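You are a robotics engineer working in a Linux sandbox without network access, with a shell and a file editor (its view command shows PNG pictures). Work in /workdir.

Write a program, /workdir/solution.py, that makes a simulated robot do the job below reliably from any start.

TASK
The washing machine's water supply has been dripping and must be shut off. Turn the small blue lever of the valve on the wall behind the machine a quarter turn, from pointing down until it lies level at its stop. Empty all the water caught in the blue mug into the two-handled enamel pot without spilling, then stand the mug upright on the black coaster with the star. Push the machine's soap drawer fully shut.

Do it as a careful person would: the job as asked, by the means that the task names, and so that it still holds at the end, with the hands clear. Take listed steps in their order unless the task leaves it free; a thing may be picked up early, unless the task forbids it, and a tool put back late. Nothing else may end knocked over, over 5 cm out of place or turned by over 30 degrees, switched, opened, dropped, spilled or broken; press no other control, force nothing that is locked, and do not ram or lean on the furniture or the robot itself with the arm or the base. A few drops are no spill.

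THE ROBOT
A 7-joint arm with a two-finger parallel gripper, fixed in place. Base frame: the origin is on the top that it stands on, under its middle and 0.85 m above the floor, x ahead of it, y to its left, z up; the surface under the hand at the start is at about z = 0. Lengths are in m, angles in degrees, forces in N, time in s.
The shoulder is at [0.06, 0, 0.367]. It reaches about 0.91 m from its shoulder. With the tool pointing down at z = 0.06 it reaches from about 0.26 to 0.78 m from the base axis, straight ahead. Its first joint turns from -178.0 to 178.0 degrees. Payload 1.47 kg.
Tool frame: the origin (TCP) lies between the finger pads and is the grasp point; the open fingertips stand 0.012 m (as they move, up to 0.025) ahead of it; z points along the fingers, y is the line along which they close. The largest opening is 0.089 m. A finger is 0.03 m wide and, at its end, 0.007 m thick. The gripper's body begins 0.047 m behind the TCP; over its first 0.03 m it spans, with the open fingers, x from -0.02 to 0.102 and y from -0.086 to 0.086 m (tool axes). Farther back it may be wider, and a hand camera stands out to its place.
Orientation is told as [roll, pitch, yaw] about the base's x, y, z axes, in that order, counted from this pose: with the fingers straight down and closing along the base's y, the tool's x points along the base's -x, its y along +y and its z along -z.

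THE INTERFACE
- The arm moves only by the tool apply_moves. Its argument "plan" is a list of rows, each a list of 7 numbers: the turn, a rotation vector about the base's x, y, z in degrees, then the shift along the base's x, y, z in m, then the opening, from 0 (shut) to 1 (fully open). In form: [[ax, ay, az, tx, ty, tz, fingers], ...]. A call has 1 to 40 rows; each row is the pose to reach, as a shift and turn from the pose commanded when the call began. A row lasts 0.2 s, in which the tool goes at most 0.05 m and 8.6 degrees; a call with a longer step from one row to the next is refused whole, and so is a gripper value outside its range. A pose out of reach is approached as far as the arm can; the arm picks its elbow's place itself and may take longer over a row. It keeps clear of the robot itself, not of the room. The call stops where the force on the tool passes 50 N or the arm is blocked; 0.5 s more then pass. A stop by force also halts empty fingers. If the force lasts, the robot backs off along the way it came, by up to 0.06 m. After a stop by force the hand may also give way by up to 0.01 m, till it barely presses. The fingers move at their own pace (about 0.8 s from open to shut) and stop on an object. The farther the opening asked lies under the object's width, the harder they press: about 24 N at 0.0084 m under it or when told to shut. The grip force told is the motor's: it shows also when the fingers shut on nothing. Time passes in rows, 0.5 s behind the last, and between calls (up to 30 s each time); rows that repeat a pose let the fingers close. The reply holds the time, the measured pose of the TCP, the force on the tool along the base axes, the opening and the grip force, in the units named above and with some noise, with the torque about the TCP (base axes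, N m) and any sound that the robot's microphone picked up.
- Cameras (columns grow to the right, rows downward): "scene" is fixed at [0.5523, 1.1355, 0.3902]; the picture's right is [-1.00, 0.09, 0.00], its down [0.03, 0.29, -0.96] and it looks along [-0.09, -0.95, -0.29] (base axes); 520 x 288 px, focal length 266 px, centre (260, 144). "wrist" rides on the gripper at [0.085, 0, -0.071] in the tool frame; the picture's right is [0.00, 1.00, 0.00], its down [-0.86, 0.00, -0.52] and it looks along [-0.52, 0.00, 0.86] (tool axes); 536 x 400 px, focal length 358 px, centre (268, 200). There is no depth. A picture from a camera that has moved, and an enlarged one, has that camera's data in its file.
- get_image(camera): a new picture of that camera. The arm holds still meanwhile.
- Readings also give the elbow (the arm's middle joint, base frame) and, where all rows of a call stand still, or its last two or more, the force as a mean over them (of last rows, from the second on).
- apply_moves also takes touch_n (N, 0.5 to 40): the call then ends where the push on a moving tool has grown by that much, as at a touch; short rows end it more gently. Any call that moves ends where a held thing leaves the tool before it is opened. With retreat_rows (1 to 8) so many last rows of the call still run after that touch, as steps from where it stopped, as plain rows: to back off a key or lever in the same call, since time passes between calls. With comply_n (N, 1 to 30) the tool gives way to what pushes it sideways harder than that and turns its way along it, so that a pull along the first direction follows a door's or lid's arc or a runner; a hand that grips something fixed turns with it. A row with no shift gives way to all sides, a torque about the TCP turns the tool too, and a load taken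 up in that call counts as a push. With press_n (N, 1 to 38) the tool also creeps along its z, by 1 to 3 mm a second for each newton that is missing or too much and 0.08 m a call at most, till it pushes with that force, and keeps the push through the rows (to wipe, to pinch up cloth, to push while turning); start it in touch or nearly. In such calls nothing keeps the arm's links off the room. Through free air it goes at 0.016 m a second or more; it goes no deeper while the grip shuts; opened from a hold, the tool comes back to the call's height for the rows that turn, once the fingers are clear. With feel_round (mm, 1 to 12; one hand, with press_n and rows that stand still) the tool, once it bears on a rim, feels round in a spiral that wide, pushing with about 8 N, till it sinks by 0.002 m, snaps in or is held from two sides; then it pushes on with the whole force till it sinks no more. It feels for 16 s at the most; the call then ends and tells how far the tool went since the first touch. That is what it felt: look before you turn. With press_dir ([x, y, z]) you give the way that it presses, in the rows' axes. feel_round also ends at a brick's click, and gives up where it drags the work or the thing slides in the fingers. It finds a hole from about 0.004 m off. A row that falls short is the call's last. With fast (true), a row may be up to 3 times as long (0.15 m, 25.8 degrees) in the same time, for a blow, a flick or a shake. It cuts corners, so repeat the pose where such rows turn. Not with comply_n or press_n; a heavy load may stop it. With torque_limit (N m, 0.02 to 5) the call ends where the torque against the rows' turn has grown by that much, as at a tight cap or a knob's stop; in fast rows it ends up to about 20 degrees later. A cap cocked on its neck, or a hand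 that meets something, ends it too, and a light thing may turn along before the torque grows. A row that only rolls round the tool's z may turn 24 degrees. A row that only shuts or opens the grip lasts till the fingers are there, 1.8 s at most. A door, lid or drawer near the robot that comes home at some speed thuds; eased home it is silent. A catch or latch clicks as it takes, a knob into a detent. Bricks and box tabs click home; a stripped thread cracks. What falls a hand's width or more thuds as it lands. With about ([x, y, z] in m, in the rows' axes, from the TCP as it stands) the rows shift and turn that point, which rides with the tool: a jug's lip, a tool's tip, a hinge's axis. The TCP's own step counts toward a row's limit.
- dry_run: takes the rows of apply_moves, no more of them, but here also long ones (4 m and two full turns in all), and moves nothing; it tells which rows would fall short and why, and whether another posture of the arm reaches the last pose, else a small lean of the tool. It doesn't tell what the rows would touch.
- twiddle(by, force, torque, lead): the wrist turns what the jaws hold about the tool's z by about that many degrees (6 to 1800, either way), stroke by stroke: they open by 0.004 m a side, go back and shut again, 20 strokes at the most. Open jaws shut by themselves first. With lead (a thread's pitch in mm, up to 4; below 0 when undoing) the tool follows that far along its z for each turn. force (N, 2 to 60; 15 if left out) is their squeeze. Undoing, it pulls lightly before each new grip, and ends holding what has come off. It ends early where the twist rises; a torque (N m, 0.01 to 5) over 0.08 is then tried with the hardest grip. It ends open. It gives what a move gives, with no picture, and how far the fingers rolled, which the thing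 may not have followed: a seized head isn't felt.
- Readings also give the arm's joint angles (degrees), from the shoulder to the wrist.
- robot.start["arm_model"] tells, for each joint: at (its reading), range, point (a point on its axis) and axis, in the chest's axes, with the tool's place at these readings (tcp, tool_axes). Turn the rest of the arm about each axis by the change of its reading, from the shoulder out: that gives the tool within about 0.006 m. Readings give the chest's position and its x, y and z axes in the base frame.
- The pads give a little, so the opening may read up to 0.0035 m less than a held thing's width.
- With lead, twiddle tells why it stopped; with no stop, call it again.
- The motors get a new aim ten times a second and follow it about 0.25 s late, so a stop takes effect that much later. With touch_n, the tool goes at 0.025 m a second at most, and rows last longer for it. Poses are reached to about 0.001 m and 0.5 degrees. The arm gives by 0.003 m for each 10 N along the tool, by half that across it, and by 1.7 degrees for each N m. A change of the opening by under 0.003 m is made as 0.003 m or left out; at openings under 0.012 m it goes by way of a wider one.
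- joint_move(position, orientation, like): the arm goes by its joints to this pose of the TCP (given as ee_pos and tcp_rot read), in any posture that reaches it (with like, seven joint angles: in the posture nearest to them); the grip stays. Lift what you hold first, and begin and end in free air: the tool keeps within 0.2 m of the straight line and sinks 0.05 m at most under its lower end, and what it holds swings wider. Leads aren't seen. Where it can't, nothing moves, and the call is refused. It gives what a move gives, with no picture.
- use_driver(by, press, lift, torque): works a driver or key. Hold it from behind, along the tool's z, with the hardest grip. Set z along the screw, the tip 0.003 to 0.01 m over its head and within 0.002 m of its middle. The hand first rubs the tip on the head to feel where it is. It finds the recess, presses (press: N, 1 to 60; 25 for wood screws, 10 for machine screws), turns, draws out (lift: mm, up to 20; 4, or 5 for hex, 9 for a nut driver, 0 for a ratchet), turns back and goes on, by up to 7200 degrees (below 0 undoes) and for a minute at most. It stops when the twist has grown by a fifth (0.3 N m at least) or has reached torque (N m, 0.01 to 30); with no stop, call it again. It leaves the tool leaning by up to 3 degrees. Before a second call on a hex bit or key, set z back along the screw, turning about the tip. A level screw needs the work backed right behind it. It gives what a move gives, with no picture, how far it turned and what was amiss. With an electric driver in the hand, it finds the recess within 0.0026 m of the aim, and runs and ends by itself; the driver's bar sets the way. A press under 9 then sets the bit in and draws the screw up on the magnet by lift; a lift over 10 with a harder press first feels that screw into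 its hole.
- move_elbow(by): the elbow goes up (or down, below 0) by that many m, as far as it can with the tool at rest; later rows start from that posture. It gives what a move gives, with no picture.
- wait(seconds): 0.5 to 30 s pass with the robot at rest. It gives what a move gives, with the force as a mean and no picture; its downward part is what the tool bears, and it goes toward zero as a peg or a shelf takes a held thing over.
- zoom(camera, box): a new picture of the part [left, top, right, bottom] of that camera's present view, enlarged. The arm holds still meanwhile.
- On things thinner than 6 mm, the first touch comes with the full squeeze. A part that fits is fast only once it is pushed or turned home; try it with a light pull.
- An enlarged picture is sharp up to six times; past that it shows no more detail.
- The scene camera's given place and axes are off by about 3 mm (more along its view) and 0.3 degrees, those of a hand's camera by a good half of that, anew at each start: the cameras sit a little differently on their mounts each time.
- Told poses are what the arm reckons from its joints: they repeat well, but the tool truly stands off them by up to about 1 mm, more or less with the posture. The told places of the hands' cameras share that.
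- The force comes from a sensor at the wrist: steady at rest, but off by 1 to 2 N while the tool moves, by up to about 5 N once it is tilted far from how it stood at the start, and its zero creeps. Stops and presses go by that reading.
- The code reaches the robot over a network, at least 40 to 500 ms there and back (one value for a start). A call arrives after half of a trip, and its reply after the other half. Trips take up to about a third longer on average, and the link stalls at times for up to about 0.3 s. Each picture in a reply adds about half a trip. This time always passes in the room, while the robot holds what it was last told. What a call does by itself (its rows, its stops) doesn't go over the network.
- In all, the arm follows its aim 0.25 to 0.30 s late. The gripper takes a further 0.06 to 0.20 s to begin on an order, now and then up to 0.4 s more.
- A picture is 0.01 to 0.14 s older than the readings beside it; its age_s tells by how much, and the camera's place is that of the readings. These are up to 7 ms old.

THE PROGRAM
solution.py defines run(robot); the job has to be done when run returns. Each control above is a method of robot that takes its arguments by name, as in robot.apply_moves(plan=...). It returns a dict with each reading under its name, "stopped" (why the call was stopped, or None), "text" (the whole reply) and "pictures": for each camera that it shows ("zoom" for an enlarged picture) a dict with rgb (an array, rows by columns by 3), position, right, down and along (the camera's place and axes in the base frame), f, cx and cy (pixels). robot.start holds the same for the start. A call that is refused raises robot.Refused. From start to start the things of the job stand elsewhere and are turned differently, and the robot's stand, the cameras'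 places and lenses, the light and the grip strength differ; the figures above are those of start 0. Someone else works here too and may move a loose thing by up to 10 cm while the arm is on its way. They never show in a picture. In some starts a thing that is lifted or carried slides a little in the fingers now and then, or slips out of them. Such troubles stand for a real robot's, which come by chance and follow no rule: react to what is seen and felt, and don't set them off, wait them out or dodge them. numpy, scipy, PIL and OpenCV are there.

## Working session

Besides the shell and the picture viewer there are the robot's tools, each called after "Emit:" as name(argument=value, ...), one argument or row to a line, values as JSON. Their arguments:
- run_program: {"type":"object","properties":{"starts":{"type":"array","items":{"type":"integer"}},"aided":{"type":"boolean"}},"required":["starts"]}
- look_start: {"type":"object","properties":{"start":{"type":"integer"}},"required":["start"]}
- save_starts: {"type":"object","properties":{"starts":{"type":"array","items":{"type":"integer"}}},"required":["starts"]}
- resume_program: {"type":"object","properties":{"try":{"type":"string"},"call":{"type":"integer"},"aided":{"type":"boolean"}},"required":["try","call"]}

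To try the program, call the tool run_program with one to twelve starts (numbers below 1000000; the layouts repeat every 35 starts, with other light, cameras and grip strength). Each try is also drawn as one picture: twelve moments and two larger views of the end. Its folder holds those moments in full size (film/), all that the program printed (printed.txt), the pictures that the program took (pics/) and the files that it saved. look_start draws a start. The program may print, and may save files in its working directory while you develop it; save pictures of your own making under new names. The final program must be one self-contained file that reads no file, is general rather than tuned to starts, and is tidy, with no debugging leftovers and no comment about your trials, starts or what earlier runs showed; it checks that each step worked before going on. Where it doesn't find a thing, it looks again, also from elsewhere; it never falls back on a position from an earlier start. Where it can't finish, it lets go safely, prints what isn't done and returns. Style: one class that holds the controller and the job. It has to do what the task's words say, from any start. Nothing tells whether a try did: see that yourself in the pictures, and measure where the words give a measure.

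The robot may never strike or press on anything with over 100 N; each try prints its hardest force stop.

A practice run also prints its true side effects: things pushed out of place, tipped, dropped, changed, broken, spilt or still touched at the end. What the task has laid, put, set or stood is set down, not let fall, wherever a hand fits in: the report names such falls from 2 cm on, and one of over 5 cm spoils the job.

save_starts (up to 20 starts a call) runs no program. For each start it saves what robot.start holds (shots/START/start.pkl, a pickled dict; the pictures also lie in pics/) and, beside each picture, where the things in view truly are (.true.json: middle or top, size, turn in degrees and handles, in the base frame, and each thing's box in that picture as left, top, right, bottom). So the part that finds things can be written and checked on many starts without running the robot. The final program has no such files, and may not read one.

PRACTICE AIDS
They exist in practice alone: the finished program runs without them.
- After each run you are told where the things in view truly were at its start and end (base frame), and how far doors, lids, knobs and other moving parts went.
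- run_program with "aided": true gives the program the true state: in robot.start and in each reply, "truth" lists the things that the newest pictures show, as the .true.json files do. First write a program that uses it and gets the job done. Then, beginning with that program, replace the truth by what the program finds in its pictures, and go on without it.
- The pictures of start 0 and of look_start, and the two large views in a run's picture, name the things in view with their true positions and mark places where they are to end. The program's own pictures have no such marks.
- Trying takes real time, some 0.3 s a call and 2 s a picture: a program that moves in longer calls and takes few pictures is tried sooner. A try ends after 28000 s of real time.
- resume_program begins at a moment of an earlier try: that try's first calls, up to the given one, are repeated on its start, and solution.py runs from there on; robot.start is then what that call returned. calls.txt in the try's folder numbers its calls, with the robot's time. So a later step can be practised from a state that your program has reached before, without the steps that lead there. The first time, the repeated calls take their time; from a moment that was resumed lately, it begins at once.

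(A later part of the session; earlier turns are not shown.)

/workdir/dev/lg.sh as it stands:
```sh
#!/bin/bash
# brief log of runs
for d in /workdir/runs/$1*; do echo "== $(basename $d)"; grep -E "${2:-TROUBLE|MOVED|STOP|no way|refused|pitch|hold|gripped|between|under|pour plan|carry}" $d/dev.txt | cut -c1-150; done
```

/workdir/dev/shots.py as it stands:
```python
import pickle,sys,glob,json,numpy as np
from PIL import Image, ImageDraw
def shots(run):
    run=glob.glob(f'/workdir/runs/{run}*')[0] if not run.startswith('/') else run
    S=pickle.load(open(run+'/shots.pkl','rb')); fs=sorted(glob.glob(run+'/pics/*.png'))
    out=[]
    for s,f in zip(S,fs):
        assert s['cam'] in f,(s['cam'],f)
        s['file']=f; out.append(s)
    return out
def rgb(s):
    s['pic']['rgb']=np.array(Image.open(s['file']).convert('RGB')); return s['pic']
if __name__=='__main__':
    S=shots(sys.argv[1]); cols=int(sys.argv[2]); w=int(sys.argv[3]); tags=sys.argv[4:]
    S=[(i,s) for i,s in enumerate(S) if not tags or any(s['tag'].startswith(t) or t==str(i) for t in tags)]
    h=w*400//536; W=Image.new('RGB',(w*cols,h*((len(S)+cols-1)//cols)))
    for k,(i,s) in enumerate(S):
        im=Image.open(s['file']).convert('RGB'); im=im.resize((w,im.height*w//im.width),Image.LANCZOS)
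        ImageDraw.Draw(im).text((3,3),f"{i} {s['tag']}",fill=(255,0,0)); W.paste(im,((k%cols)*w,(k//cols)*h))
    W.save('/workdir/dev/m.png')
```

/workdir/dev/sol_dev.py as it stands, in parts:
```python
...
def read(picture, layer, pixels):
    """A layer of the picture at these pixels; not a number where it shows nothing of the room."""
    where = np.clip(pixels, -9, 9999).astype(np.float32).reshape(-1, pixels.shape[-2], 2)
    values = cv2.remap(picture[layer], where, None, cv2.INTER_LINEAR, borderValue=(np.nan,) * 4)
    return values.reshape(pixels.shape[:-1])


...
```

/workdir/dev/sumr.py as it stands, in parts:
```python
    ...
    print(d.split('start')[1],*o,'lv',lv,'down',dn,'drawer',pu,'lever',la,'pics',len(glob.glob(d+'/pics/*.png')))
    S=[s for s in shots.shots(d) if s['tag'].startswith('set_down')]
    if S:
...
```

```bash
cd /workdir; cat dev/parts/c_arm.py dev/parts/d_move.py dev/parts/e_see.py
```

```text
    # ------------------------------------------------------------------ the arm's model

    def build_arm(self, model, chest):
        axes, points = unit(np.array(model["axis"])), np.array(model["point"]) + chest
        self.limits = np.radians(model["range"])
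        self.limits[3] = np.radians([5, 172])
        self.set_joints(axes, points)
        home = self.links(-np.radians(model["at"]))
        tool = pose(shift=np.array(model["tcp"]) + chest)
        tool[:3, :3] = Rotation.from_matrix(np.array(model["tool_axes"]).T).as_matrix()
        self.tool_at_zero = home[6] @ tool
        self.set_joints(np.array([f[:3, :3] @ a for f, a in zip(home, axes)]),
                        np.array([f[:3, :3] @ p + f[:3, 3] for f, p in zip(home, points)]))
        self.shoulder = self.joint_points[0]
        self.arm_spheres = [[] for _ in range(6)]
        for link, a, b, radius in ARM_CAPSULES:
            count = int(np.linalg.norm(np.subtract(a, b)) / 0.06) + 2
            self.arm_spheres[link] += [(*p, radius) for p in np.linspace(a, b, count) + self.shoulder]
        self.arm_spheres = [np.array(s) for s in self.arm_spheres]

    def set_joints(self, axes, points):
        self.joint_axes, self.joint_points = axes, points
        self.twists = np.zeros((7, 4, 4))
        self.twists[:, :3, :3] = np.cross(np.eye(3), axes[:, None])
        self.twists[:, :3, 3] = np.cross(points, axes)

    def links(self, q):
        """How each link has moved from its place at zero, for posture(s) q."""
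        frames = []
        for i, twist in enumerate(self.twists):
            angle = q[..., i, None, None]
            step = np.eye(4) + np.sin(angle) * twist + (1 - np.cos(angle)) * (twist @ twist)
            frames.append(frames[-1] @ step if frames else step)
        return frames

    def tool_of(self, q):
        return self.links(q)[6] @ self.tool_at_zero

    def jacobian(self, q):
        frames = self.links(q)
        tool = frames[6] @ self.tool_at_zero
        axes = np.stack([f[..., :3, :3] @ a for f, a in zip(frames, self.joint_axes)], -2)
        points = np.stack([f[..., :3, :3] @ p + f[..., :3, 3] for f, p in zip(frames, self.joint_points)], -2)
        columns = np.concatenate([np.cross(axes, tool[..., None, :3, 3] - points), 0.3 * axes], -1)
        return np.swapaxes(columns, -1, -2), tool

    def solve(self, q, goal, rounds):
        """Move posture(s) q to the goal pose(s) with the least joint motion, as the arm does itself.

        Also gives how well each does: below zero where it falls short, small near a singular posture."""
        for done in range(rounds + 1):
            jac, tool = self.jacobian(q)
            error = np.concatenate([goal[..., :3, 3] - tool[..., :3, 3], 0.3 * turn_between(tool, goal)], -1)
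            gram = jac @ np.swapaxes(jac, -1, -2)
            if done < rounds:
                step = (np.swapaxes(jac, -1, -2) @ np.linalg.solve(gram + 1e-4 * np.eye(6), error[..., None]))[..., 0]
                q = q + step / np.maximum(1, np.abs(step).max(-1, keepdims=True) / 0.5)
        ease = 60 * np.sqrt(np.abs(np.linalg.det(gram)))
        return q, np.where(np.linalg.norm(error, axis=-1) < 0.002, ease, -1)

    def postures(self, goals):
        """One posture for each goal pose, from random seeds, and how well it reaches it."""
        seeds = self.rng.uniform(self.limits[:, 0], self.limits[:, 1], (len(goals), 7)) * 0.8
        near = self.rng.random(len(goals)) < 0.4
        seeds[near] = self.q + self.rng.normal(0, 0.5, (near.sum(), 7))
        q, ease = self.solve(seeds, goals, 22)
        middle = self.limits.mean(1)
        return middle + wrap(q - middle), ease

    def margin(self, q, hand, load=None, ignore=()):
        """How far posture(s) q stay from the room, the robot itself and the joints' ends (m, or alike)."""
        frames = self.links(q)
        tool = frames[6] @ self.tool_at_zero
        groups = list(zip(frames, self.arm_spheres)) + [(tool, hand)] + ([] if load is None else [(tool, load)])
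        centres = [carried(f, s[..., :3]).astype(np.float32) for f, s in groups]
        radii = [np.broadcast_to(s[..., 3], c.shape[:-1]).astype(np.float32) for (_, s), c in zip(groups, centres)]
        points, size = np.concatenate(centres[2:], -2), np.concatenate(radii[2:], -1)
        room = carried(np.linalg.inv(self.room).astype(np.float32), points)
        free = np.minimum(box_distance(points, (-0.145, -0.135, 0), (0.14, 0.217, 0.1)),
                          post_distance(points, (-0.11, 0.17), 0.045, 2.0))
        for name, (low, high) in self.boxes().items():
            if name not in ignore:
                distance = box_distance(room, low, high)
                if load is not None and (name == "hose" or name == "machines" and "top" in ignore):
                    distance[..., -load.shape[-2]:] = 1
                free = np.minimum(free, distance)
        for name, foot, radius, top in self.posts():
            if name not in ignore:
                free = np.minimum(free, post_distance(points, foot, radius, top))
        worst = (free - size).min(-1)
        for inner, outer, spare in ((slice(0, 2), slice(4, None), 0.01), (slice(2, 3), slice(5, None), 0.01),
                                    (slice(3, 5), slice(6, None), -0.01)):
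            a, b = np.concatenate(centres[inner], -2), np.concatenate(centres[outer], -2)
            gap = (a * a).sum(-1)[..., None] + (b * b).sum(-1)[..., None, :] - 2 * a @ np.swapaxes(b, -1, -2)
            gap = np.sqrt(np.maximum(gap, 0)) - np.concatenate(radii[outer], -1)[..., None, :]
            worst = np.minimum(worst, (gap.min(-1) - np.concatenate(radii[inner], -1)).min(-1) - spare)
        return np.minimum(worst, 0.13 * np.minimum(q - self.limits[:, 0], self.limits[:, 1] - q).min(-1))

    def boxes(self):
        """What the arm keeps out of, in the room's frame: x along the wall, y out of it, the top's middle at 0."""
        back, front = -TOP_DEPTH / 2, TOP_DEPTH / 2
        boxes = {"machines": ((-2, -2, -1), (2, front, 0)),
                 "knobs and door": ((-2, -2, -1), (2, front + 0.06, -0.15)),
                 "plugs": ((-2, -2, 0.2), (2, back + 0.005, 0.3)),
                 "shelf": ((-2, -2, 0.515), (2, back + 0.215, 2)),
                 "brackets": ((-2, -2, 0.44), (2, back + 0.13, 2)),
                 "drawer": ((-TOP_WIDTH / 2, 0, -0.15), (TOP_WIDTH / 2, front + 0.15, -0.015))}
        if "pot" not in self.foot or ("mug" not in self.foot and self.hold is None):
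            boxes["things not yet seen"] = ((-TOP_WIDTH / 2, back, 0), (TOP_WIDTH / 2, front, POT_H))
        if self.pivot is None:
            boxes["wall and valve"] = ((-2, -2, -1), (2, back + 0.04, 2))
        else:
            x, y, z = self.to_room(self.pivot)
            drop = LEVER_REACH * np.cos(self.lever) + LEVER_WIDTH
            boxes["valve"] = ((x - 0.025, -2, z - drop), (x + LEVER_REACH, y + 0.002, z + 0.025))
            boxes["hose"] = ((x - 0.03, -2, 0), (x + 0.03, y - 0.031, z))
            boxes["wall"] = ((-2, -2, -1), (2, y - 0.055, 2))
        return boxes

    def posts(self):
        """The loose things that stand up, as upright cylinders: name, foot, radius, top."""
        posts = []
        for name, radius, ears, ear in (("pot", POT_R, (-0.112, 0.112), 0.035), ("mug", MUG_R, (0.05, 0.068), 0.01)):
            if name in self.foot:
                foot, top = self.foot[name], self.foot[name][2] + HEIGHTS[name]
                if self.yaw.get(name) is None:
                    posts.append((name, foot, ears[1] + ear, top))
                else:
                    posts.append((name, foot, radius, top))
                    posts += [(name, foot + s * heading(self.yaw[name]), ear, top - 0.007) for s in ears]
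        return posts

    def to_room(self, point):
        return (point - self.room[:3, 3]) @ self.room[:3, :3]

    def rehearse(self, q, score, path, hand, load=None, ignore=()):
        """Follow the poses of `path` from postures q; gives the last postures and the least margins."""
        q, score = q.copy(), np.minimum(score, AMPLE)
        for goal in path:
            live = np.flatnonzero(score > 0)
            if len(live):
                goal = np.broadcast_to(goal, (len(q), 4, 4))[live]
                q[live], ease = self.solve(q[live], goal, 3)
                held = load if load is None or load.ndim == 2 else load[live]
                score[live] = np.minimum(score[live], np.minimum(ease, self.margin(q[live], hand, held, ignore)))
        return q, score

    def route(self, goal, hand, load=None):
        """A clear way by the joints from the present posture to `goal`, or None."""
        part = np.linspace(0, 1, int(np.clip(np.abs(goal - self.q).max() / 0.09, 8, 50)))
        line = self.q + part[:, None] * (goal - self.q)
        bends = np.sin(np.pi * part[:, None] * np.arange(1, 4)) / np.arange(1, 4)
        ends = self.margin(line[[0, -1]], hand, load)
        wanted = np.minimum(AMPLE, np.minimum(ends[0] - 0.002 + 0.12 * part, ends[1] - 0.002 + 0.12 * (1 - part)))
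        shapes, best = np.zeros((1, 3, 7)), None
        for attempt in range(12):
            ways = line + bends @ shapes
            lack = np.maximum(wanted - self.margin(ways, hand, load), 0)
            cost = lack.max(1) + 2 * lack.mean(1) + 0.003 * (shapes ** 2).sum((1, 2))
            order = np.argsort(cost)
            best = ways[order[0]], lack[order[0]].max()
            if best[1] < 0.003 and attempt != 1:
                break
            parents = shapes[order[self.rng.integers(0, min(6, len(order)), 90)]]
            spread = self.rng.uniform(0.05, 0.7 if attempt < 2 else 0.3, (90, 1, 1))
            shapes = np.concatenate([shapes[order[:3]], parents + spread * self.rng.normal(size=(90, 3, 7))])
        return best[0] if best[1] < 0.012 else None

    # ------------------------------------------------------------------ moving

    def take(self, reply):
        self.state = reply
        self.q = np.radians(reply["joint angles"])
        self.tool = pose(shift=reply["ee_pos"])
        self.tool[:3, :3] = Rotation.from_euler("xyz", reply["tcp_rot"], degrees=True).as_matrix() @ TOOL_AT_REST
        self.clicked |= "click" in reply.get("text", "").partition("heard:")[2]
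        if "heard:" in reply.get("text", ""): self.log([l for l in reply["text"].split("\n") if "heard:" in l])  #DEV
        if reply.get("stopped"): self.log("STOP", reply["stopped"], reply["wrist_force"], reply["opening"])  #DEV
        return reply

    def force(self):
        return np.array(self.take(self.robot.wait(seconds=0.5))["wrist_force"])

        if opening != self.grip:
            self.grip = opening
            self.take(self.robot.apply_moves(plan=[[0.0] * 6 + [opening]] * 2))

    def hand(self):
        return OPEN_HAND if self.grip > 0.3 else SHUT_HAND

    def load(self):
        return None if self.hold is None else self.mug_spheres(self.hold, self.handle)

    def glide(self, path, speed=0.1, spin=22.0, **options):
        """Lead the tool through these poses, easing in and out; tells whether it got to the end."""
        knots = [self.aim] + list(path)
        spans = np.array([max(np.linalg.norm(b[:3, 3] - a[:3, 3]) / speed,
                              np.degrees(np.linalg.norm(turn_between(a, b))) / spin, 1e-6)
                          for a, b in zip(knots, knots[1:])])
        times = np.r_[0, np.cumsum(spans)]
        steps = int(np.ceil(times[-1] / 0.2)) + 4
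        for call in np.array_split(np.arange(steps), int(np.ceil(steps / 40))):
            pace = np.minimum(4, np.minimum(call - call[0], call[-1] - call) + 1.0)
            rows = []
            for moment in times[-1] * (call[0] + len(call) * np.cumsum(pace) / pace.sum()) / steps:
                k = min(np.searchsorted(times, moment, "right") - 1, len(spans) - 1)
                goal = blend(knots[k], knots[k + 1], (moment - times[k]) / spans[k])
                rows.append([*np.degrees(turn_between(self.aim, goal)), *(goal - self.aim)[:3, 3], self.grip])
            stopped = self.take(self.robot.apply_moves(plan=np.array(rows).tolist(), **options))["stopped"]
            self.aim = self.tool if stopped else goal
            self.check_grip()
            if stopped:
                return False
        if np.linalg.norm((self.aim - self.tool)[:3, 3]) > 0.002: self.log("lag", (self.aim - self.tool)[:3, 3], self.state["wrist_force"])  #DEV
        return True

    def hop(self, q):
        goal = self.tool_of(q)
        with warnings.catch_warnings():
            warnings.simplefilter("ignore")
            angles = Rotation.from_matrix(goal[:3, :3] @ TOOL_AT_REST).as_euler("xyz", degrees=True)
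        try:
            self.take(self.robot.joint_move(position=goal[:3, 3].tolist(), orientation=angles.tolist(),
                                            like=np.degrees(q).tolist()))
        except self.robot.Refused as refusal:
            self.log("hop refused", refusal, np.degrees(self.q).round(), np.degrees(q).round())  #DEV
            return False
        self.aim = self.tool
        self.check_grip()
        if self.state["stopped"] or np.abs(self.q - q).max() > 0.1: self.log("hop off", self.state["stopped"], np.degrees(self.q).round(), np.degrees(q).round())  #DEV
        return not self.state["stopped"] and np.abs(self.q - q).max() < 0.35

    def travel(self, goal):
        """Go by the joints to this posture; tells whether the arm got there."""
        for _ in range(3):
            way = self.route(goal, self.hand(), self.load())
            if way is None:
                return False
            at = 0
            while at < len(way) - 1:
                to = at + 1
                while to < len(way) - 1 and self.is_short_cut(way[at:to + 2]):
                    to += 1
                if not self.hop(way[to]):
                    break
                at = to
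            else:
                return True
        return False

    def is_short_cut(self, way):
        """Whether one straight joint move stays close to this stretch of a way."""
        straight = np.linspace(way[0], way[-1], len(way))
        tips = self.tool_of(way)[:, :3, 3]
        return (np.abs(straight - way).max() < 0.02 and np.abs(way[-1] - way[0]).max() < 1.0
                and np.abs(tips - np.linspace(tips[0], tips[-1], len(way))).max() < 0.03)

    def clear_postures(self, goals):
        """A posture for each goal pose of the tool, and its margin."""
        q, ease = self.postures(goals)
        return q, np.minimum(np.minimum(ease, AMPLE), self.margin(q, self.hand(), self.load()))

    def go_to_best(self, q, score, cost=0.0):
        """Travel to the best of the postures q that can be got to; gives its index, or None."""
        worth = score - cost - 0.002 * np.linalg.norm(q - self.q, axis=1)
        for i in [i for i in np.argsort(-worth) if score[i] > LEAST][:12]:
            if self.travel(q[i]):
                self.log("at", "margin %.3f" % score[i], "of", (score > LEAST).sum(), np.degrees(self.q).round())  #DEV
                return i
        self.log("no way", (score > LEAST).sum())  #DEV
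        return None

    # ------------------------------------------------------------------ looking

    def picture(self, past_mug=True):
        """A new picture of the hand's camera, without the fingers and the held mug if it is to look past them."""
        reply = self.robot.get_image(camera="wrist")
        import sys; self.note_truth(reply, "/".join(sys._getframe(k).f_code.co_name for k in (2, 1)))  #DEV
        hidden = fingers(self.tool, self.state["opening"])
        if self.hold is not None:
            hidden.append(mug_outline(self.held_frame()))
        return develop(reply["pictures"]["wrist"], hidden if past_mug else ())

    def scene_picture(self, target, size):
        """The fixed camera's enlarged picture of what lies within `size` of the target."""
        scene = self.robot.start["pictures"]["scene"]
        whole = np.array(scene["rgb"].shape[1::-1])
        half = min(size * scene["f"] / np.linalg.norm(target - scene["position"]) / whole[0], 0.5) * whole
        middle = np.clip(project(scene, target), half, whole - half)
        reply = self.robot.zoom(camera="scene", box=[int(v) for v in np.r_[middle - half, middle + half]])
        self.note_truth(reply, "zoom")  #DEV
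        return develop(reply["pictures"]["zoom"])

    def look_at(self, target, side, distance, spread=0.15, count=700):
        """A picture from about `distance` toward `side` of the target; None if the arm can't get there.

        With the mug in the hand the side is free: the mug stays upright and the camera looks past it."""
        distances = distance * self.rng.uniform(0.92, 1.1 if self.hold is None else 1.8, (count, 1))
        if self.hold is None:
            away = unit(unit(side) + spread * self.rng.uniform(-1, 1, (count, 3)))
            cameras = aimed(target, -away, self.rng.normal(size=(count, 3))) @ pose(X * np.radians(-4))
        else:
            cameras = pose(Z * self.rng.uniform(-np.pi, np.pi, (count, 1))) @ self.hold @ CAMERA_IN_TOOL
            sights = unit(self.rng.choice([-0.47, 0.47], (count, 1)) * X - 0.25 * Y + Z)
            away = -(cameras[:, :3, :3] @ sights[..., None])[..., 0]
        cameras[:, :3, 3] = target + distances * away
        lines = target + np.linspace(0, 0.3, 16)[:, None] * away[:, None]
        cost = 0.03 * distances[:, 0]
        for _, foot, radius, top in self.posts():
            if np.linalg.norm((foot - target)[:2]) > radius:
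                cost = cost + 0.4 * np.maximum(0.05 - post_distance(lines, foot, radius, top).min(1), 0)
        goals = cameras @ np.linalg.inv(CAMERA_IN_TOOL)
        if self.hold is None:
            arrived = self.go_to_best(*self.clear_postures(goals), cost)
        else:
            arrived = self.bring_mug(goals @ np.linalg.inv(self.hold), cost)
        return None if arrived is None else self.picture()

    def overviews(self):
        """Pictures of the machine's top from one place after the other."""
        for x, y in [(0, 0), (0.15, 0.13), (0.15, -0.13), (-0.15, -0.13), (-0.15, 0.13)] * 2:
            target = (self.room @ (x, y, 0, 1))[:3]
            picture = self.look_at(target, Z + (0.25 - 2 * y) * self.room[:3, 1] - x * self.room[:3, 0], 0.47, 0.25)
            if picture is not None:
                yield picture

    def notice(self, picture, wanted=None):
        """Take note of the loose things in a picture; gives their names.

        A thing keeps its earlier place unless it is the `wanted` one or has been moved."""
        found = {"coaster": find_coaster(picture, self.room),
                 "pot": find_vessel(picture, self.room, POT_RIM, POT_H, self.foot.get("pot"))}
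        if self.hold is None:
            found["mug"] = foot = find_vessel(picture, self.room, MUG_RIM, MUG_H + COASTER_H / 2)
            if foot is not None:
                coaster = self.foot.get("coaster") if found["coaster"] is None else found["coaster"]
                raised = coaster is not None and np.linalg.norm(coaster - foot) < COASTER_R
                sight = foot + (MUG_H + COASTER_H / 2) * Z - picture["position"]
                found["mug"] = foot + (raised - 0.5) * COASTER_H * sight / sight[2] + COASTER_H / 2 * Z
        found = {name: foot for name, foot in found.items() if foot is not None}
        for name, foot in found.items():
            moved = name not in self.foot or np.linalg.norm(foot - self.foot[name]) > 0.014
            if moved and name in self.foot: self.log("MOVED", name, self.foot[name], foot)  #DEV
            if moved or name == wanted:
                self.foot[name] = foot
            if name != "coaster":
                yaw = (find_mug_handle if name == "mug" else find_pot_handles)(picture, foot)
                if moved or yaw is not None and (name == wanted or self.yaw.get(name) is None):
                    self.yaw[name] = yaw
        self.log("notice", len(self.shots) - 1, wanted, *[x for n, f in found.items() for x in (n, f, None if self.yaw.get(n) is None else round(np.degrees(self.yaw[n])))])  #DEV
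        return found

    def locate(self, name):
        """Look closely at a loose thing where it was last seen; if it isn't there, search the top for it."""
        overviews, seen = self.overviews(), name in self.foot
        for _ in range(14):
            if seen:
                place = self.foot[name]
                picture = self.look_at(place + HEIGHTS[name] * Z, Z + 0.1 * self.room[:3, 1],
                                       0.33 if name == "pot" else 0.26, 0.3)
                seen = picture is not None and name in self.notice(picture, name if self.hold is None else None)
                if (seen and np.linalg.norm(self.foot[name] - place) < 0.04
                        and (name == "coaster" or self.yaw[name] is not None)):
                    return
            else:
                picture = next(overviews, None)
                seen = picture is not None and name in self.notice(picture)
        raise RuntimeError(f"the {name} is not to be seen standing on the machine")

    def survey(self):
        """Find the machine's top and what stands on it."""
        start = self.robot.start["pictures"]
        pictures = [develop(start["scene"]), develop(start["wrist"], fingers(self.tool, self.state["opening"]))]
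        if self.room is None:
            eye = pictures[0]["position"]
            self.room = find_top(pictures, eye)
            if self.room is None:
                self.room = find_top([self.scene_picture(0.3 * X, 1.0), self.picture()], eye)
            if self.room is None:
                raise RuntimeError("the washing machine is not to be seen")
            self.notice(pictures[1])
            for picture in self.overviews():
                self.notice(picture)
                pictures.append(picture)
                if len(self.foot) == len(HEIGHTS):
                    break
            closer = find_top(pictures, eye, self.room[:3, 3])
            self.log("room", self.room[:3, 3], np.degrees(yaw_of(self.room)), None if closer is None else (closer[:3, 3].round(4), np.degrees(yaw_of(closer))))  #DEV
            self.room = self.room if closer is None else closer
        return True
```

```bash
cd /workdir; sed -n 1,270p dev/parts/f_job.py
```

```text
    # ------------------------------------------------------------------ the valve

    def see_lever(self, picture):
        found = None if picture is None else find_lever(picture, self.room, self.lever, self.pivot)
        if found is not None:
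            self.pivot, self.lever = found
        self.log("lever", len(self.shots) - 1, None if found is None else (self.pivot.round(4), round(np.degrees(self.lever), 1)))  #DEV
        return found is not None

    def locate_lever(self):
        along, out = self.room[:3, 0], self.room[:3, 1]
        for x, z in [(0.05, 0.25), (0.2, 0.25), (-0.15, 0.25), (0.05, 0.15), (0.05, 0.35), (0.3, 0.2)]:
            if self.pivot is None:
                wall = (self.room @ (x, -TOP_DEPTH / 2, z, 1))[:3]
                self.see_lever(self.look_at(wall, out - 0.4 * along + 0.15 * Z, 0.42))
            if self.pivot is not None:
                middle = (lever_frame(self.room, self.pivot, self.lever) @ (0, 0, -0.025, 1))[:3]
                if self.see_lever(self.look_at(middle, out - 0.3 * along + 0.2 * Z, 0.23, 0.25)):
                    return
        self.pivot, self.lever = None, 0.0
        raise RuntimeError("the valve's lever is not to be seen")

    def lever_pose(self, angle, lean, back=0.0):
        """The shut hand with its fingers' edge against the lever at this angle, or `back` from there."""
        frame = lever_frame(self.room, self.pivot, angle)
        ahead, out, inward = frame[:3, :3].T
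        along = -np.sin(lean)[..., None] * inward - np.cos(lean)[..., None] * out
        tip = self.pivot - 0.045 * inward - (LEVER_WIDTH / 2 + 0.015) * ahead - 0.014 * out
        return aimed(tip - (0.025 + back) * along, along, ahead)

    def push_lever(self):
        """Push the lever round with the shut fingers till it goes no farther."""
        self.set_grip(0.0)
        gap, end = np.radians(10), np.radians(90)
        lean = np.radians(self.rng.uniform(0, 25, 900))
        ready = self.lever_pose(self.lever - gap, lean, 0.07)
        q, score = self.clear_postures(ready)
        arc = [self.lever_pose(a, lean) for a in np.linspace(self.lever - gap, end + 1.5 * gap, 14)]
        path = between(ready, arc[0], 2) + arc + [self.lever_pose(end - gap, lean, 0.07)]
        _, score = self.rehearse(q, score, path, SHUT_HAND[:len(PALM)], ignore=("valve", "hose"))
        best = self.go_to_best(q, score)
        if best is None:
            raise RuntimeError("the arm finds no clear way to the valve")
        lean = lean[best]
        self.see_lever(self.picture())
        told = got = self.lever - gap
        free = self.force()
        self.glide([self.lever_pose(told, lean, 0.07)], speed=0.04)
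        moving = self.glide([self.lever_pose(told, lean)], speed=0.04, touch_n=8)
        while moving and told < end + 3 * gap:
            step = max(0.75 * (end - got), np.radians(3))
            moving = self.glide([self.lever_pose(told + s, lean) for s in np.linspace(0, step, 9)[1:]], 0.02, 15)
            push, before, told = np.linalg.norm(self.force() - free), got, told + step
            x, _, z = self.to_room(self.tool[:3, 3] - (LEVER_WIDTH / 2 + 0.015) * -self.tool[:3, 0]
                                   + 0.018 * self.tool[:3, 2]) - self.to_room(self.pivot)
            got = np.arctan2(x, -z)
            self.log("told %.1f got %.1f push %.1f" % (np.degrees(told), np.degrees(got), push), (self.aim - self.tool)[:3, 3] @ self.tool[:3, :3])  #DEV
            if push > 42 or (got > end - gap and got - before < 0.3 * step):
                break
        self.lever = min(got, end)
        self.glide([self.lever_pose(a, lean) for a in np.linspace(got, got - 1.2 * gap, 3)], 0.03, 20)
        self.glide([self.aim @ pose(shift=-0.07 * Z)], speed=0.04, touch_n=10)
        self.see_lever(self.picture())

    def shut_valve(self):
        self.locate_lever()
        if self.lever < LEVEL:
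            self.push_lever()
            self.locate_lever()
        if self.lever < LEVEL:
            raise RuntimeError("the lever does not lie level")

    # ------------------------------------------------------------------ planning with the mug

    @staticmethod
    def grasp(pitch):
        """The tool's pose in the mug's frame, the fingers pointing along x and down by `pitch`."""
        along = np.cos(pitch)[..., None] * X - np.sin(pitch)[..., None] * Z
        return aimed((MUG_H - 0.024) * Z - 0.004 * along, along, Z)

    @staticmethod
    def mug_spheres(hold, handle):
        """The held mug as spheres in the tool frame."""
        body = np.concatenate([circle(0.029, 0.01, 8), circle(0.029, MUG_H - 0.01, 8), [MUG_H / 2 * Z]])
        ear = carried(pose(Z * np.asarray(handle)[..., None]), np.array([(0.06, 0, 0.068), (0.06, 0, 0.042)]))
        points = np.concatenate([np.broadcast_to(body, ear.shape[:-2] + body.shape), ear], -2)
        radii = np.broadcast_to(np.array([0.013] * 16 + [0.04, 0.02, 0.02])[:, None], points.shape[:-1] + (1,))
        return np.concatenate([carried(np.linalg.inv(hold), points), radii], -1)

    def held_frame(self):
        return self.tool @ np.linalg.inv(self.hold)

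    def as_held(self, count):
        """The present state, `count` times over: posture, margin, the mug's frame, the hold, the handle's angle."""
        return (np.tile(self.q, (count, 1)), np.full(count, AMPLE), np.tile(self.held_frame(), (count, 1, 1)),
                np.tile(self.hold, (count, 1, 1)), np.full(count, self.handle))

    def try_carry(self, q, score, start, hold, handle, goal, draws):
        """Rehearse carrying the mug upright from `start` to `goal`: aside, up, across in a bow, down and in.

        Five numbers from 0 to 1 shape each way. Gives the last postures, the margins, the ways and their costs."""
        asides = [0.25 * np.maximum(draws[:, k, None] - 0.6, 0) * heading(2 * np.pi * draws[:, k + 1]) for k in (0, 2)]
        a, b = start[:, :3, 3] + asides[0], goal[:, :3, 3] + asides[1]
        bow = 0.25 * draws[:, 4, None] ** 3 * unit((a + b) * (1, 1, 0))
        first, turn = yaw_of(start), wrap(yaw_of(goal) - yaw_of(start))
        across = [pose(Z * (first + turn * part)[:, None],
                       (a + (b - a) * part + bow * np.sin(np.pi * part)) * (1, 1, 0) + CARRY_HEIGHT * Z)
                  for part in np.linspace(0, 1, 11)]
        out, down = pose(Z * first[:, None], a), pose(Z * (first + turn)[:, None], b)
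        way = (between(start, out, 2) + between(out, across[0], 3) + across[1:]
               + between(across[-1], down, 3) + between(down, goal, 2))
        load, path = self.mug_spheres(hold, handle), [frame @ hold for frame in way]
        q, score = self.rehearse(q, score, path[:4], OPEN_HAND, load, ("top", "mug"))
        q, score = self.rehearse(q, score, path[4:], OPEN_HAND, load, ("mug",))
        detours = sum(np.linalg.norm(v, axis=1) for v in asides + [bow])
        return q, score, np.stack(way, 1), 0.02 * detours + 0.001 * np.abs(turn)

    def pour_way(self, hold, handle, draws, tilts):
        """Mug frames that tip it over one point of its rim, with that point over the pot and all else above it.

        Three numbers from 0 to 1 give that point, the mug's heading and how far the heading swings meanwhile.
        Also gives that point's angle from the way the fingers point."""
        side = np.radians(25 + 46 * np.sqrt(np.abs(2 * draws[..., 0] - 1))) * np.where(draws[..., 0] < 0.5, -1, 1)
        pot = self.foot["pot"]
        yaw = np.arctan2(pot[1], pot[0]) + 4.6 * (draws[..., 1] - 0.5)
        swing = np.sign(side) * (3.2 * draws[..., 2] - 0.2)
        lip = MUG_R * heading(side) + MUG_H * Z
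        parts = np.concatenate([np.broadcast_to(OPEN_HAND, side.shape + OPEN_HAND.shape),
                                self.mug_spheres(hold, handle) + (0, 0, 0, SAG)], -2)
        points = carried(hold, parts[..., :3]) - lip[..., None, :]
        way = []
        for tilt in tilts:
            turned = yaw + swing * tilt / FULL_TILT
            frame = pose(Z * turned[..., None]) @ pose(heading(side + np.pi / 2) * np.radians(tilt))
            lowest = (carried(frame, points)[..., 2] - parts[..., 3]).min(-1)
            over = pot - 0.015 * heading(turned + side) + (POT_H + 0.022 - lowest)[..., None] * Z
            frame[..., :3, 3] = over - carried(frame, lip[..., None, :])[..., 0, :]
            way.append(frame)
        return way, side

    def try_pour(self, q, score, frame, hold, handle, draws):
        """Rehearse carrying the mug to the pot and tipping it there, as eight numbers from 0 to 1 say.

        Tipped sideways the mug rests on a finger; tipped forward it hangs by friction, which counts as less margin."""
        pour, side = self.pour_way(hold, handle, draws, np.linspace(0, FULL_TILT, 13))
        score = np.where(np.abs(wrap(side - handle)) > np.radians(35), np.minimum(score, 0.04 * (1.1 - np.cos(side))), -1)
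        q, score, way, cost = self.try_carry(q, score, frame, hold, handle, pour[0], draws[:, 3:])
        _, score = self.rehearse(q, score, [f @ hold for f in pour], OPEN_HAND, self.mug_spheres(hold, handle), ("mug",))
        fall = (pour[9] @ (0, 0, MUG_H, 1))[:, 2] - POT_H
        return score, way, cost + 0.03 * fall

    def try_standing(self, q, score, goal, hold, handle):
        """Rehearse lowering the mug to `goal` and drawing the hand back from it."""
        q, score = self.rehearse(q, score, [goal @ hold], OPEN_HAND, self.mug_spheres(hold, handle), ("top", "mug"))
        return self.rehearse(q, score, between(goal @ hold, goal @ hold @ pose(shift=-STAND_OFF * Z), 2),
                             OPEN_HAND, ignore=("mug",))[1]

    def standings(self, place, count):
        """Random frames for the mug to stand at a place."""
        return pose(Z * self.rng.uniform(-np.pi, np.pi, (count, 1)), place)

    def branch(self, score, count):
        """Indices of `count` plans to go on from, the better ones more often."""
        weight = np.where(score > LEAST, np.minimum(score, 0.03) ** 3, 0)
        return self.rng.choice(len(score), count, p=weight / weight.sum()) if weight.any() else np.zeros(0, int)

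    def try_grasps(self, to_coaster, count=2500):
        """Random grasps from which the mug can be emptied and, if asked, stood on the coaster: one row for each,
        of the posture to begin in, the pitch, the heading, the way of pouring, the margin and the cost."""
        pitch, yaw = np.radians(self.rng.uniform(20, 62, count)), self.rng.uniform(-np.pi, np.pi, count)
        handle = wrap(self.yaw["mug"] - yaw)
        away, steep = np.degrees(np.abs(handle)), np.degrees(pitch)
        fits = (away < 50) | ((away > 155) & (steep > 48)) | ((away > 135) & (steep > 55))
        pitch, yaw, handle = pitch[fits], yaw[fits], handle[fits]
        hold, frame = self.grasp(pitch), pose(Z * yaw[:, None], self.foot["mug"])
        ready = frame @ hold @ pose(shift=-STAND_OFF * Z)
        first, score = self.clear_postures(ready)
        q, score = self.rehearse(first, score, between(ready, frame @ hold, 2), OPEN_HAND, ignore=("mug",))
        self.log("grasps", (score > LEAST).sum(), score.max())  #DEV
        i = self.branch(score, count)
        score = score[i]
        if len(i) and to_coaster:
            goal = self.standings(self.foot["coaster"] + COASTER_H * Z, len(i))
            there, ease = self.postures(goal @ hold[i])
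            score = self.try_standing(there, np.minimum(score, ease), goal, hold[i], handle[i])
            self.log("places", (score > LEAST).sum(), score.max())  #DEV
            j = self.branch(score, count)
            i, score = i[j], score[j]
        cost, draws = np.zeros(len(i)), self.rng.random((len(i), 8))
        if len(i) and not self.emptied:
            score, _, cost = self.try_pour(q[i], score, pose(shift=0.012 * Z) @ frame[i], hold[i], handle[i], draws)
            self.log("pours", (score > LEAST).sum(), score.max())  #DEV
        return np.column_stack([first[i], pitch[i], yaw[i], draws, score, cost + 0.005 * pitch[i]])

    def bring_mug(self, goals, cost=0.0, to_stand=False):
        """Carry the mug to the best of these frames, or over it if it is to stand there; gives its index, or None.

        Only the empty mug may travel by the joints, where it can't be carried upright."""
        def going_on(q, score, i):
            return self.try_standing(q, score, goals[i], self.hold, self.handle) if to_stand else score

        ends, cost = pose(shift=HOVER * to_stand * Z) @ goals, np.broadcast_to(cost, len(goals))
        there, room_there = self.clear_postures(ends @ self.hold)
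        room_there, best = going_on(there, room_there, slice(None)), (LEAST, None, None)
        for _ in range(5):
            i = self.branch(room_there, 1000)
            if len(i) and best[0] < 0.015:
                q, score, ways, detour = self.try_carry(*self.as_held(len(i)), ends[i], self.rng.random((len(i), 5)))
                score = going_on(q, score, i)
                k = np.argmax(np.where(score > LEAST, score - cost[i] - detour, -1))
                self.log("carry", (score > LEAST).sum(), score[k])  #DEV
                best = max(best, (score[k], i[k], ways[k]), key=lambda plan: plan[0])
        if best[1] is None:
            return self.go_to_best(there, room_there, cost) if self.emptied else None
        self.carry(best[2])
        return best[1]

    # ------------------------------------------------------------------ handling the mug

    def carry(self, way, **pace):
        if not self.glide([frame @ self.hold for frame in way], **pace):
            raise RuntimeError("the arm was stopped while it carried the mug")

    def check_grip(self):
        if self.hold is not None and self.state["opening"] < 2 * MUG_R - 0.007:
            self.let_go()
            raise RuntimeError("the mug has slipped out of the fingers")

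    def let_go(self):
        """Open the fingers and draw them back from the mug."""
        frame = self.held_frame()
        self.foot["mug"] = np.minimum(frame[:3, 3], (np.inf, np.inf, COASTER_H))
        self.yaw["mug"], self.hold = yaw_of(frame) + self.handle, None
        self.set_grip(1.0)
        self.glide([self.aim @ pose(shift=-STAND_OFF * Z)], speed=0.05)

    def measure_hold(self):
        """See how the mug lies in the fingers now; gives the height of its water or floor, if that shows."""
        for _ in range(2):
            frame, level = fit_held_mug(self.picture(past_mug=False), self.held_frame())
            if frame is not None:
                old = self.hold  #DEV
                self.hold = np.linalg.inv(frame) @ self.tool @ pose(shift=self.eye_error)
                self.log("hold", len(self.shots) - 1, (old - self.hold)[:3, 3], np.degrees(turn_between(self.hold, old)).round(1), level, self.state["opening"])  #DEV
                return level
        raise RuntimeError("the mug is not to be seen in the fingers")

    def take_hold(self, hold, handle):
        """Take note of a new hold. The mug still stands, centred by the fingers, so the camera's error shows."""
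        self.hold, self.handle, self.eye_error = hold, handle, np.zeros(3)
        self.taken_from = self.foot.pop("mug")
        self.measure_hold()
        error = (hold - self.hold)[:3, 3] * (0, 1, 1)
        self.eye_error = error @ hold[:3, :3]
        self.hold = self.first_hold = pose(shift=error) @ self.hold

    def check_hold(self):
        """Stand the mug down, to be taken anew, if it has slid or turned too far in the fingers to be tipped."""
        if (np.linalg.norm((self.hold - self.first_hold)[:3, 3]) > 0.009
                or np.linalg.norm(turn_between(self.hold, self.first_hold)) > np.radians(10)):
            self.put_aside()
            raise RuntimeError("the mug has slid in the fingers")

    def pick_up(self):
        self.set_grip(1.0)
        for name in ("coaster", "pot", "mug"):
            self.locate(name)
        plans = self.try_grasps(to_coaster=True)
        for attempt in range(14):
            if (plans[:, -2] > 0.018).sum() < 5:
```

```bash
cd /workdir; sed -n 271,520p dev/parts/f_job.py
```

```text
                to_coaster = self.emptied or attempt < 10 or (plans[:, -2] > LEAST).any()
                plans = np.concatenate([plans, self.try_grasps(to_coaster)])
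        best = self.go_to_best(plans[:, :7], plans[:, -2], plans[:, -1])
        if best is None:
            raise RuntimeError("the arm finds no way to take the mug")
        pitch, yaw, self.pour_draws = plans[best, 7], plans[best, 8], plans[best, 9:17]
        self.log("pitch", np.degrees(pitch).round(), "handle", np.degrees(wrap(self.yaw["mug"] - yaw)).round())  #DEV
        planned, planned_yaw = dict(self.foot), self.yaw["mug"]
        if ("mug" not in self.notice(self.picture(), "mug")
                or any(np.linalg.norm(self.foot[name] - planned[name]) > 0.014 for name in ("mug", "pot"))
                or abs(wrap(self.yaw["mug"] - planned_yaw)) > 0.25):
            raise RuntimeError("the mug or the pot was moved")
        hold, frame = self.grasp(pitch), pose(Z * yaw, self.foot["mug"])
        ready = frame @ hold @ pose(shift=-STAND_OFF * Z)
        if self.glide([ready, frame @ hold], speed=0.04, touch_n=6):
            seen, _ = fit_held_mug(self.picture(past_mug=False), frame)
            self.log("between", None if seen is None else (np.linalg.inv(frame) @ seen @ (0, 0, MUG_H, 1))[:3] - MUG_H * Z)  #DEV
            if seen is not None and np.linalg.norm((seen - frame) @ (0, 0, MUG_H, 1) * (1, 1, 0.4, 0)) < 0.008:
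                self.set_grip(0.7)
                self.log("gripped", self.state["opening"], self.state["finger_force"])  #DEV
                if abs(self.state["opening"] - 2 * MUG_R) < 0.003:
                    self.take_hold(hold, wrap(self.yaw["mug"] - yaw))
                    self.carry([pose(shift=0.012 * Z) @ self.held_frame()], speed=0.03)
                    self.measure_hold()
                    return
                self.set_grip(1.0)
        self.glide([ready], speed=0.05)
        raise RuntimeError("the fingers did not get round the mug")

    def set_down(self, place):
        """Stand the mug at a place, feeling for the support, and let go of it; tells whether there was a way."""
        goals = self.standings(place, 4000)
        best = self.bring_mug(goals, to_stand=True)
        if best is None:
            return False

        def lower(height, speed):
            self.carry([pose(shift=height * Z) @ goals[best]], speed=speed)

        for height in (HOVER, 0.012):
            lower(height, 0.03)
            self.measure_hold()
        lower(0.006, 0.02)
        hanging = self.force()[2]
        for height in np.arange(0.004, -0.017, -0.0015):
            lower(height, 0.01)
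            borne = self.force()[2] - hanging
            self.log("down %.4f %.1f" % (height, borne))  #DEV
            if borne > 3:
                self.let_go()
                return True
        lower(HOVER, 0.03)
        raise RuntimeError("nothing bears the mug")

    def put_aside(self):
        """Stand the held mug back where it was, or else on the nearest free place."""
        places = grid(self.room, TOP_WIDTH / 2 - 0.08, TOP_DEPTH / 2 - 0.08, 0.07).reshape(-1, 3)
        things = [self.foot[name] for name in ("pot", "coaster")]
        free = [p for p in places if all(np.linalg.norm(p - foot) > 0.16 for foot in things)]
        for place in [self.taken_from] + sorted(free, key=lambda p: np.linalg.norm(p - self.tool[:3, 3])):
            if self.set_down(place):
                return

    def go_over_pot(self):
        """Carry the mug to where it can be tipped."""
        self.check_hold()
        best = None
        for _ in range(10):
            draws = self.rng.random((1200, 8))
            draws[:500] = np.clip(self.pour_draws + self.rng.normal(size=(500, 8)) * np.linspace(0, 0.15, 500)[:, None], 0, 1)
            score, ways, cost = self.try_pour(*self.as_held(len(draws)), draws)
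            i = np.argmax(np.where(score > LEAST, score - cost, -1))
            if score[i] > LEAST and (best is None or score[i] > best[0]):
                best, self.pour_draws = (score[i], ways[i]), draws[i]
            if best is not None and best[0] > 0.018:
                break
        if best is None:
            self.put_aside()
            raise RuntimeError("the arm can't tip the mug over the pot with this hold")
        self.log("pour plan", best[0], self.pour_draws.round(2))  #DEV
        self.carry(best[1])
        self.measure_hold()
        self.check_hold()

    def tip(self, trail, tilt):
        """Tip the mug on to this tilt, as it now lies in the fingers. The trail has a pose for every 5 degrees."""
        way, _ = self.pour_way(self.hold, np.array(self.handle), self.pour_draws, range(5 * len(trail) - 5, tilt + 1, 5))
        path = [frame @ self.hold for frame in way]
        _, score = self.rehearse(self.q[None], np.array([AMPLE]), path, OPEN_HAND, self.load())
        self.log("tip", tilt, score[0])  #DEV
        if score[0] <= 0:
            raise RuntimeError("the arm can't tip the mug any farther")
        trail += path[1:]
        self.carry(way, spin=12)
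        self.measure_hold()

    def tip_back(self, trail):
        """Go back along the trail, higher where the mug now hangs lower."""
        load = self.load()
        last = np.argmin([np.linalg.norm(turn_between(self.tool, knot)) for knot in trail])
        lifts = [max(POT_H + 0.02 - (carried(knot, load[:, :3])[:, 2] - load[:, 3]).min(), 0) for knot in trail]
        self.glide([pose(shift=lift * Z) @ knot for lift, knot in zip(lifts, trail)][last::-1], spin=28)

    def pour(self):
        """Tip the mug over the pot till it has drained, once the pot is seen to be there, and bring it upright."""
        unmoved = False
        for _ in range(4):
            self.go_over_pot()
            planned, trail = self.foot["pot"], [self.aim]
            try:
                seen = "pot" in self.notice(self.picture())
                if not seen:
                    self.tip(trail, 20)
                    seen = "pot" in self.notice(self.picture())
                if np.linalg.norm(self.foot["pot"] - planned) < 0.02 and (seen or unmoved):
                    for tilt in (45, 80, FULL_TILT, FULL_TILT, FULL_TILT):
                        self.tip(trail, tilt)
                        if self.held_frame()[2, 2] < np.cos(np.radians(FULL_TILT - 7)):
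                            self.take(self.robot.wait(seconds=3))
                            return
                    raise RuntimeError("the mug turns in the fingers")
            finally:
                if self.hold is not None:
                    self.tip_back(trail)
            if not seen:
                self.locate("pot")
            unmoved = np.linalg.norm(self.foot["pot"] - planned) < 0.02
        raise RuntimeError("the pot is not to be seen under the mug")

    def empty_mug(self):
        if self.hold is None:
            self.pick_up()
        self.pour()
        level = self.measure_hold()
        if level is not None and level > MUG_FLOOR + 0.005:
            raise RuntimeError("there is still water in the mug")
        self.emptied = True

    def mug_is_on_coaster(self):
        """Look at the mug from above, and from the side at the coaster's edge under it."""
        self.locate("mug")
        foot = self.foot["mug"]
        for _ in range(3):
            side = Z + 1.1 * unit(self.room[:3, 1] * 0.7 - unit(foot) * 0.5 + heading(self.rng.uniform(-np.pi, np.pi)))
            picture = self.look_at(foot + 0.02 * Z, side, 0.27, 0.3)
            if picture is not None:
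                found = find_coaster(picture, self.room)
                if found is None:
                    found = find_coaster(develop(picture, [mug_outline(pose(shift=foot))]), self.room, foot)
                self.log("under", len(self.shots) - 1, found, foot)  #DEV
                if found is not None:
                    self.foot["coaster"] = found
                    return np.linalg.norm((found - foot)[:2]) < 0.011
        self.locate("coaster")
        return False

    def stand_mug(self):
        if self.hold is None:
            if self.mug_is_on_coaster():
                return
            self.pick_up()
        self.locate("coaster")
        if not self.set_down(self.foot["coaster"] + COASTER_H * Z):
            self.put_aside()
            raise RuntimeError("the arm can't stand the mug on the coaster with this hold")
        if not self.mug_is_on_coaster():
            raise RuntimeError("the mug does not stand on the middle of the coaster")

    # ------------------------------------------------------------------ the drawer

    def see_open_drawer(self, places):
        """Look down along the machine's front at these places along the wall, till the open drawer shows."""
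        for x in places:
            picture = self.look_at((self.room @ (x, TOP_DEPTH / 2 + 0.06, -PANEL_DROP, 1))[:3],
                                   Z + 0.1 * self.room[:3, 1] - 0.2 * self.room[:3, 0], 0.38)
            found = None if picture is None else find_drawer(picture, self.room)
            self.log("drawer", len(self.shots) - 1, None if found is None else self.to_room(found))  #DEV
            if found is not None:
                self.drawer = found
                return True
        return False

    def shut_drawer(self):
        along, out = self.room[:3, 0], self.room[:3, 1]
        if self.drawer is None and not self.see_open_drawer([0.15, -0.15, 0.0, 0.2, -0.2, 0.1]):
            raise RuntimeError("the soap drawer is not to be seen")
        self.set_grip(0.0)
        count, travel = 2000, self.to_room(self.drawer)[1] - TOP_DEPTH / 2
        slant = self.rng.uniform((0.7, 0), 1.3, (count, 2))
        pointing = unit(-Z - slant[:, :1] * out + slant[:, 1:] * along)
        tips = self.drawer - 0.03 * Z + self.rng.uniform(-0.04, 0.02, (count, 1)) * along
        touch = aimed(tips - 0.025 * pointing, pointing, out + 0.3 * self.rng.normal(size=(count, 3)))
        corners = carried(touch, np.array([(x, y, 0.025) for x in (-0.015, 0.015) for y in (-0.007, 0.007)]))
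        touch[:, :3, 3] -= ((corners - self.drawer) @ out).min(1)[:, None] * out
        start, home = pose(shift=0.03 * out) @ touch, pose(shift=-travel * out) @ touch
        ready = pose(shift=0.08 * Z) @ start
        q, score = self.clear_postures(ready)
        _, score = self.rehearse(q, score, between(ready, start, 2) + between(start, home, 4),
                                 SHUT_HAND[SHUT_HAND[:, 2] < -0.04], ignore=("drawer",))
        best = self.go_to_best(q, score, 0.02 * pointing @ out)
        if best is None:
            raise RuntimeError("the arm finds no clear way to the soap drawer")
        self.clicked, push, short = False, 0.0, np.inf
        if self.glide([start[best]], touch_n=8):
            free = self.force()
            for depth in np.r_[-0.012, np.arange(-0.006, 0.045, 0.003)]:
                moving = self.glide([pose(shift=-depth * out) @ home[best]], speed=0.03)
                push, short = (self.force() - free) @ out, (self.tool - home[best])[:3, 3] @ out
                self.log("push %.3f %.1f N short %.4f" % (depth, push, short), self.clicked)  #DEV
                if not moving or push > (12 if self.clicked else 38):
                    break
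        away = pose(shift=0.03 * out) @ self.tool
        self.glide([away, pose(shift=0.08 * Z) @ away], speed=0.06)
        self.set_grip(1.0)
        if self.see_open_drawer([self.to_room(self.drawer)[0]]) or push < 12 or short > 0.012:
            raise RuntimeError("the soap drawer is not fully shut")

    # ------------------------------------------------------------------ the job

    def review(self):
        """See that the mug and the lever are still as they were left, and end with the hand clear."""
        self.stand_mug()
        self.shut_valve()

    def run(self):
        steps = {"find the washing machine": self.survey, "shut the valve": self.shut_valve,
                 "empty the mug into the pot": self.empty_mug, "stand the mug on the coaster": self.stand_mug,
                 "shut the soap drawer": self.shut_drawer, "see that all still holds": self.review}
        for done, step in enumerate(steps.values()):
            for _ in range(8):
                try:
                    step()
                    break
                except (RuntimeError, self.robot.Refused) as error:
                    trouble = error
                    self.log("TROUBLE", repr(error)); print("!", error)  #DEV
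            else:
                if self.hold is not None:
                    with contextlib.suppress(RuntimeError, self.robot.Refused):
                        self.put_aside()
                print(f"Not done: {'; '.join(list(steps)[done:])}. Reason: {trouble}.")
                return
        print("Done.")


def run(robot):
    LaundryJob(robot).run()
```

```bash
cd /workdir/dev; export OMP_NUM_THREADS=1; python3 - <<'P'
import re
s=open('sumr.py').read()
s=s.replace("S=[s for s in shots.shots(d) if s['tag'].startswith('set_down')]","S=[s for s in shots.shots(d) if s['tag'].startswith('measure_hold')]")
open('sumr.py','w').write(s)
P
python3 sumr.py 015; ./lg.sh 015_start60 'notice|TROUBLE|under' | tail -40
```

```text
60 p52/h-161 g28.5 69s(-0 -1 8|0 0) side62 87s(3 0 -0|3 -1) 276 TROUBLE RuntimeError('the mug is not to be seen standing on the ma lv 0.0078 down -0.0005:3.6 drawer 14.4N True lever 90.3 pics 58
64 p56/h-149 g28.2 128s(2 0 3|0 0) side-59 145s(0 -0 0|-4 -1) 151s(-0 1 -0|4 0) lv 0.0082 down -0.0020:5.0 drawer 13.0N True lever 89.9 pics 34
71 p30/h-50 g27.9 side66 102s(-0 -0 -0|-1 4) 109s(-0 1 -1|-1 -3) 144s(-1 0 -2|3 2) lv 0.0228 down -0.0005:6.8 drawer 12.9N True lever 89.9 pics 33
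74 p32/h-15 g21.8 95s(-1 -1 4|-0 -0) side66 111s(-0 0 0|3 -1) lv 0.0072 down -0.0020:5.8 drawer 12.5N True lever 90.0 pics 33
78 p37/h19 g27.9 89s(-1 2 4|-2 0) side61 98s(0 0 -8|2 1) 106s(-0 -0 1|-6 3) 112s(0 -0 -1|4 -4) 118s(1 -0 -1|3 -2) 145s(-1 -0 -7|-0 -0) lv 0.0085 down -0.0005:3.1 drawer 12.5N True lever 90.2 pics 31
80 p56/h163 g27.6 83s(1 -2 3|-0 -0) side-59 103s(0 -0 -1|-2 -4) 111s(-2 -1 0|2 4) lv 0.0074 down -0.0005:3.3 drawer 13.3N True lever 89.7 pics 31
85 p27/h2 g28.1 side59 lv 0.0113 down -0.0005:5.4 drawer 12.6N True lever 89.9 pics 33
96 p57/h148 g28.3 side63 126s(1 2 1|0 -4) 299 no way 137 299 no way 132 299 no way 135 299 no way 150 lv 0.007 down -0.0020:5.6 drawer 14.6N True lever 90.1 pics 31
    0 notice 1 None pot [ 0.3747 -0.4655  0.    ] None
    4 notice 2 None coaster [ 0.1517 -0.5228  0.    ] None pot [ 0.3795 -0.4616  0.    ] -50 mug [ 0.1751 -0.285   0.    ] None
   52 notice 8 coaster coaster [ 0.1512 -0.5225  0.    ] None
   54 notice 9 pot pot [ 0.3764 -0.4622  0.    ] -50
   57 notice 10 mug mug [ 0.1752 -0.2885  0.    ] 30
   62 notice 11 mug mug [ 0.1747 -0.2886  0.    ] 30
   79 notice 16 None pot [ 0.3776 -0.4629  0.    ] -50
  119 notice 21 None coaster [ 0.1515 -0.5257  0.    ] None
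  150 notice 24 mug
  152 notice 25 None pot [ 0.3788 -0.4615  0.    ] -50 mug [ 0.1499 -0.5225  0.008 ] -314
  154 notice 26 mug pot [ 0.3792 -0.4614  0.    ] -50
  158 notice 27 None pot [ 0.3748 -0.4613  0.    ] -50 mug [ 0.1475 -0.5219  0.008 ] -314
  160 notice 28 mug
  162 notice 29 None pot [ 0.3785 -0.4602  0.    ] -50 mug [ 0.1508 -0.5205  0.008 ] -314
  164 notice 30 mug
  169 notice 31 None coaster [ 0.1544 -0.5234  0.    ] None mug [ 0.1532 -0.5224  0.008 ] -314
  171 notice 32 mug mug [ 0.1504 -0.5221  0.008 ] 50
  176 under 33 [ 0.1502 -0.5244  0.    ] [ 0.1504 -0.5221  0.008 ]
  237 notice 36 mug
  241 notice 37 None pot [ 0.3784 -0.4615  0.    ] -50
  243 notice 38 None pot [ 0.3742 -0.462   0.    ] -50
  246 notice 39 None pot [ 0.3768 -0.4607  0.    ] -50
  249 notice 40 None mug [ 0.1517 -0.5235  0.008 ] 50
  252 notice 41 mug
  256 notice 42 None pot [ 0.378  -0.4645  0.    ] -50
  260 notice 43 None pot [ 0.3789 -0.4614  0.    ] -50 mug [ 0.1499 -0.5222  0.008 ] 50
  262 notice 44 mug
  265 notice 45 None pot [ 0.3742 -0.4617  0.    ] -50
  268 notice 46 None pot [ 0.376  -0.4612  0.    ] -50
  271 notice 47 None mug [ 0.1532 -0.5231  0.008 ] 50
  274 notice 48 mug
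  276 notice 49 None pot [ 0.3791 -0.4648  0.    ] -50 mug [ 0.1493 -0.5251  0.008 ] 50
  276 TROUBLE RuntimeError('the mug is not to be seen standing on the machine')
  279 notice 50 mug
  282 notice 51 None pot [ 0.3785 -0.4614  0.    ] -50
  284 notice 52 None pot [ 0.3747 -0.4609  0.    ] -50
  288 notice 53 None pot [ 0.376  -0.4617  0.    ] -50
  292 notice 54 None mug [ 0.1521 -0.5237  0.008 ] 50
  294 notice 55 mug pot [ 0.379  -0.4612  0.    ] -50 mug [ 0.1508 -0.5217  0.008 ] 50
  300 under 56 [ 0.1546 -0.5258  0.    ] [ 0.1508 -0.5217  0.008 ]
```

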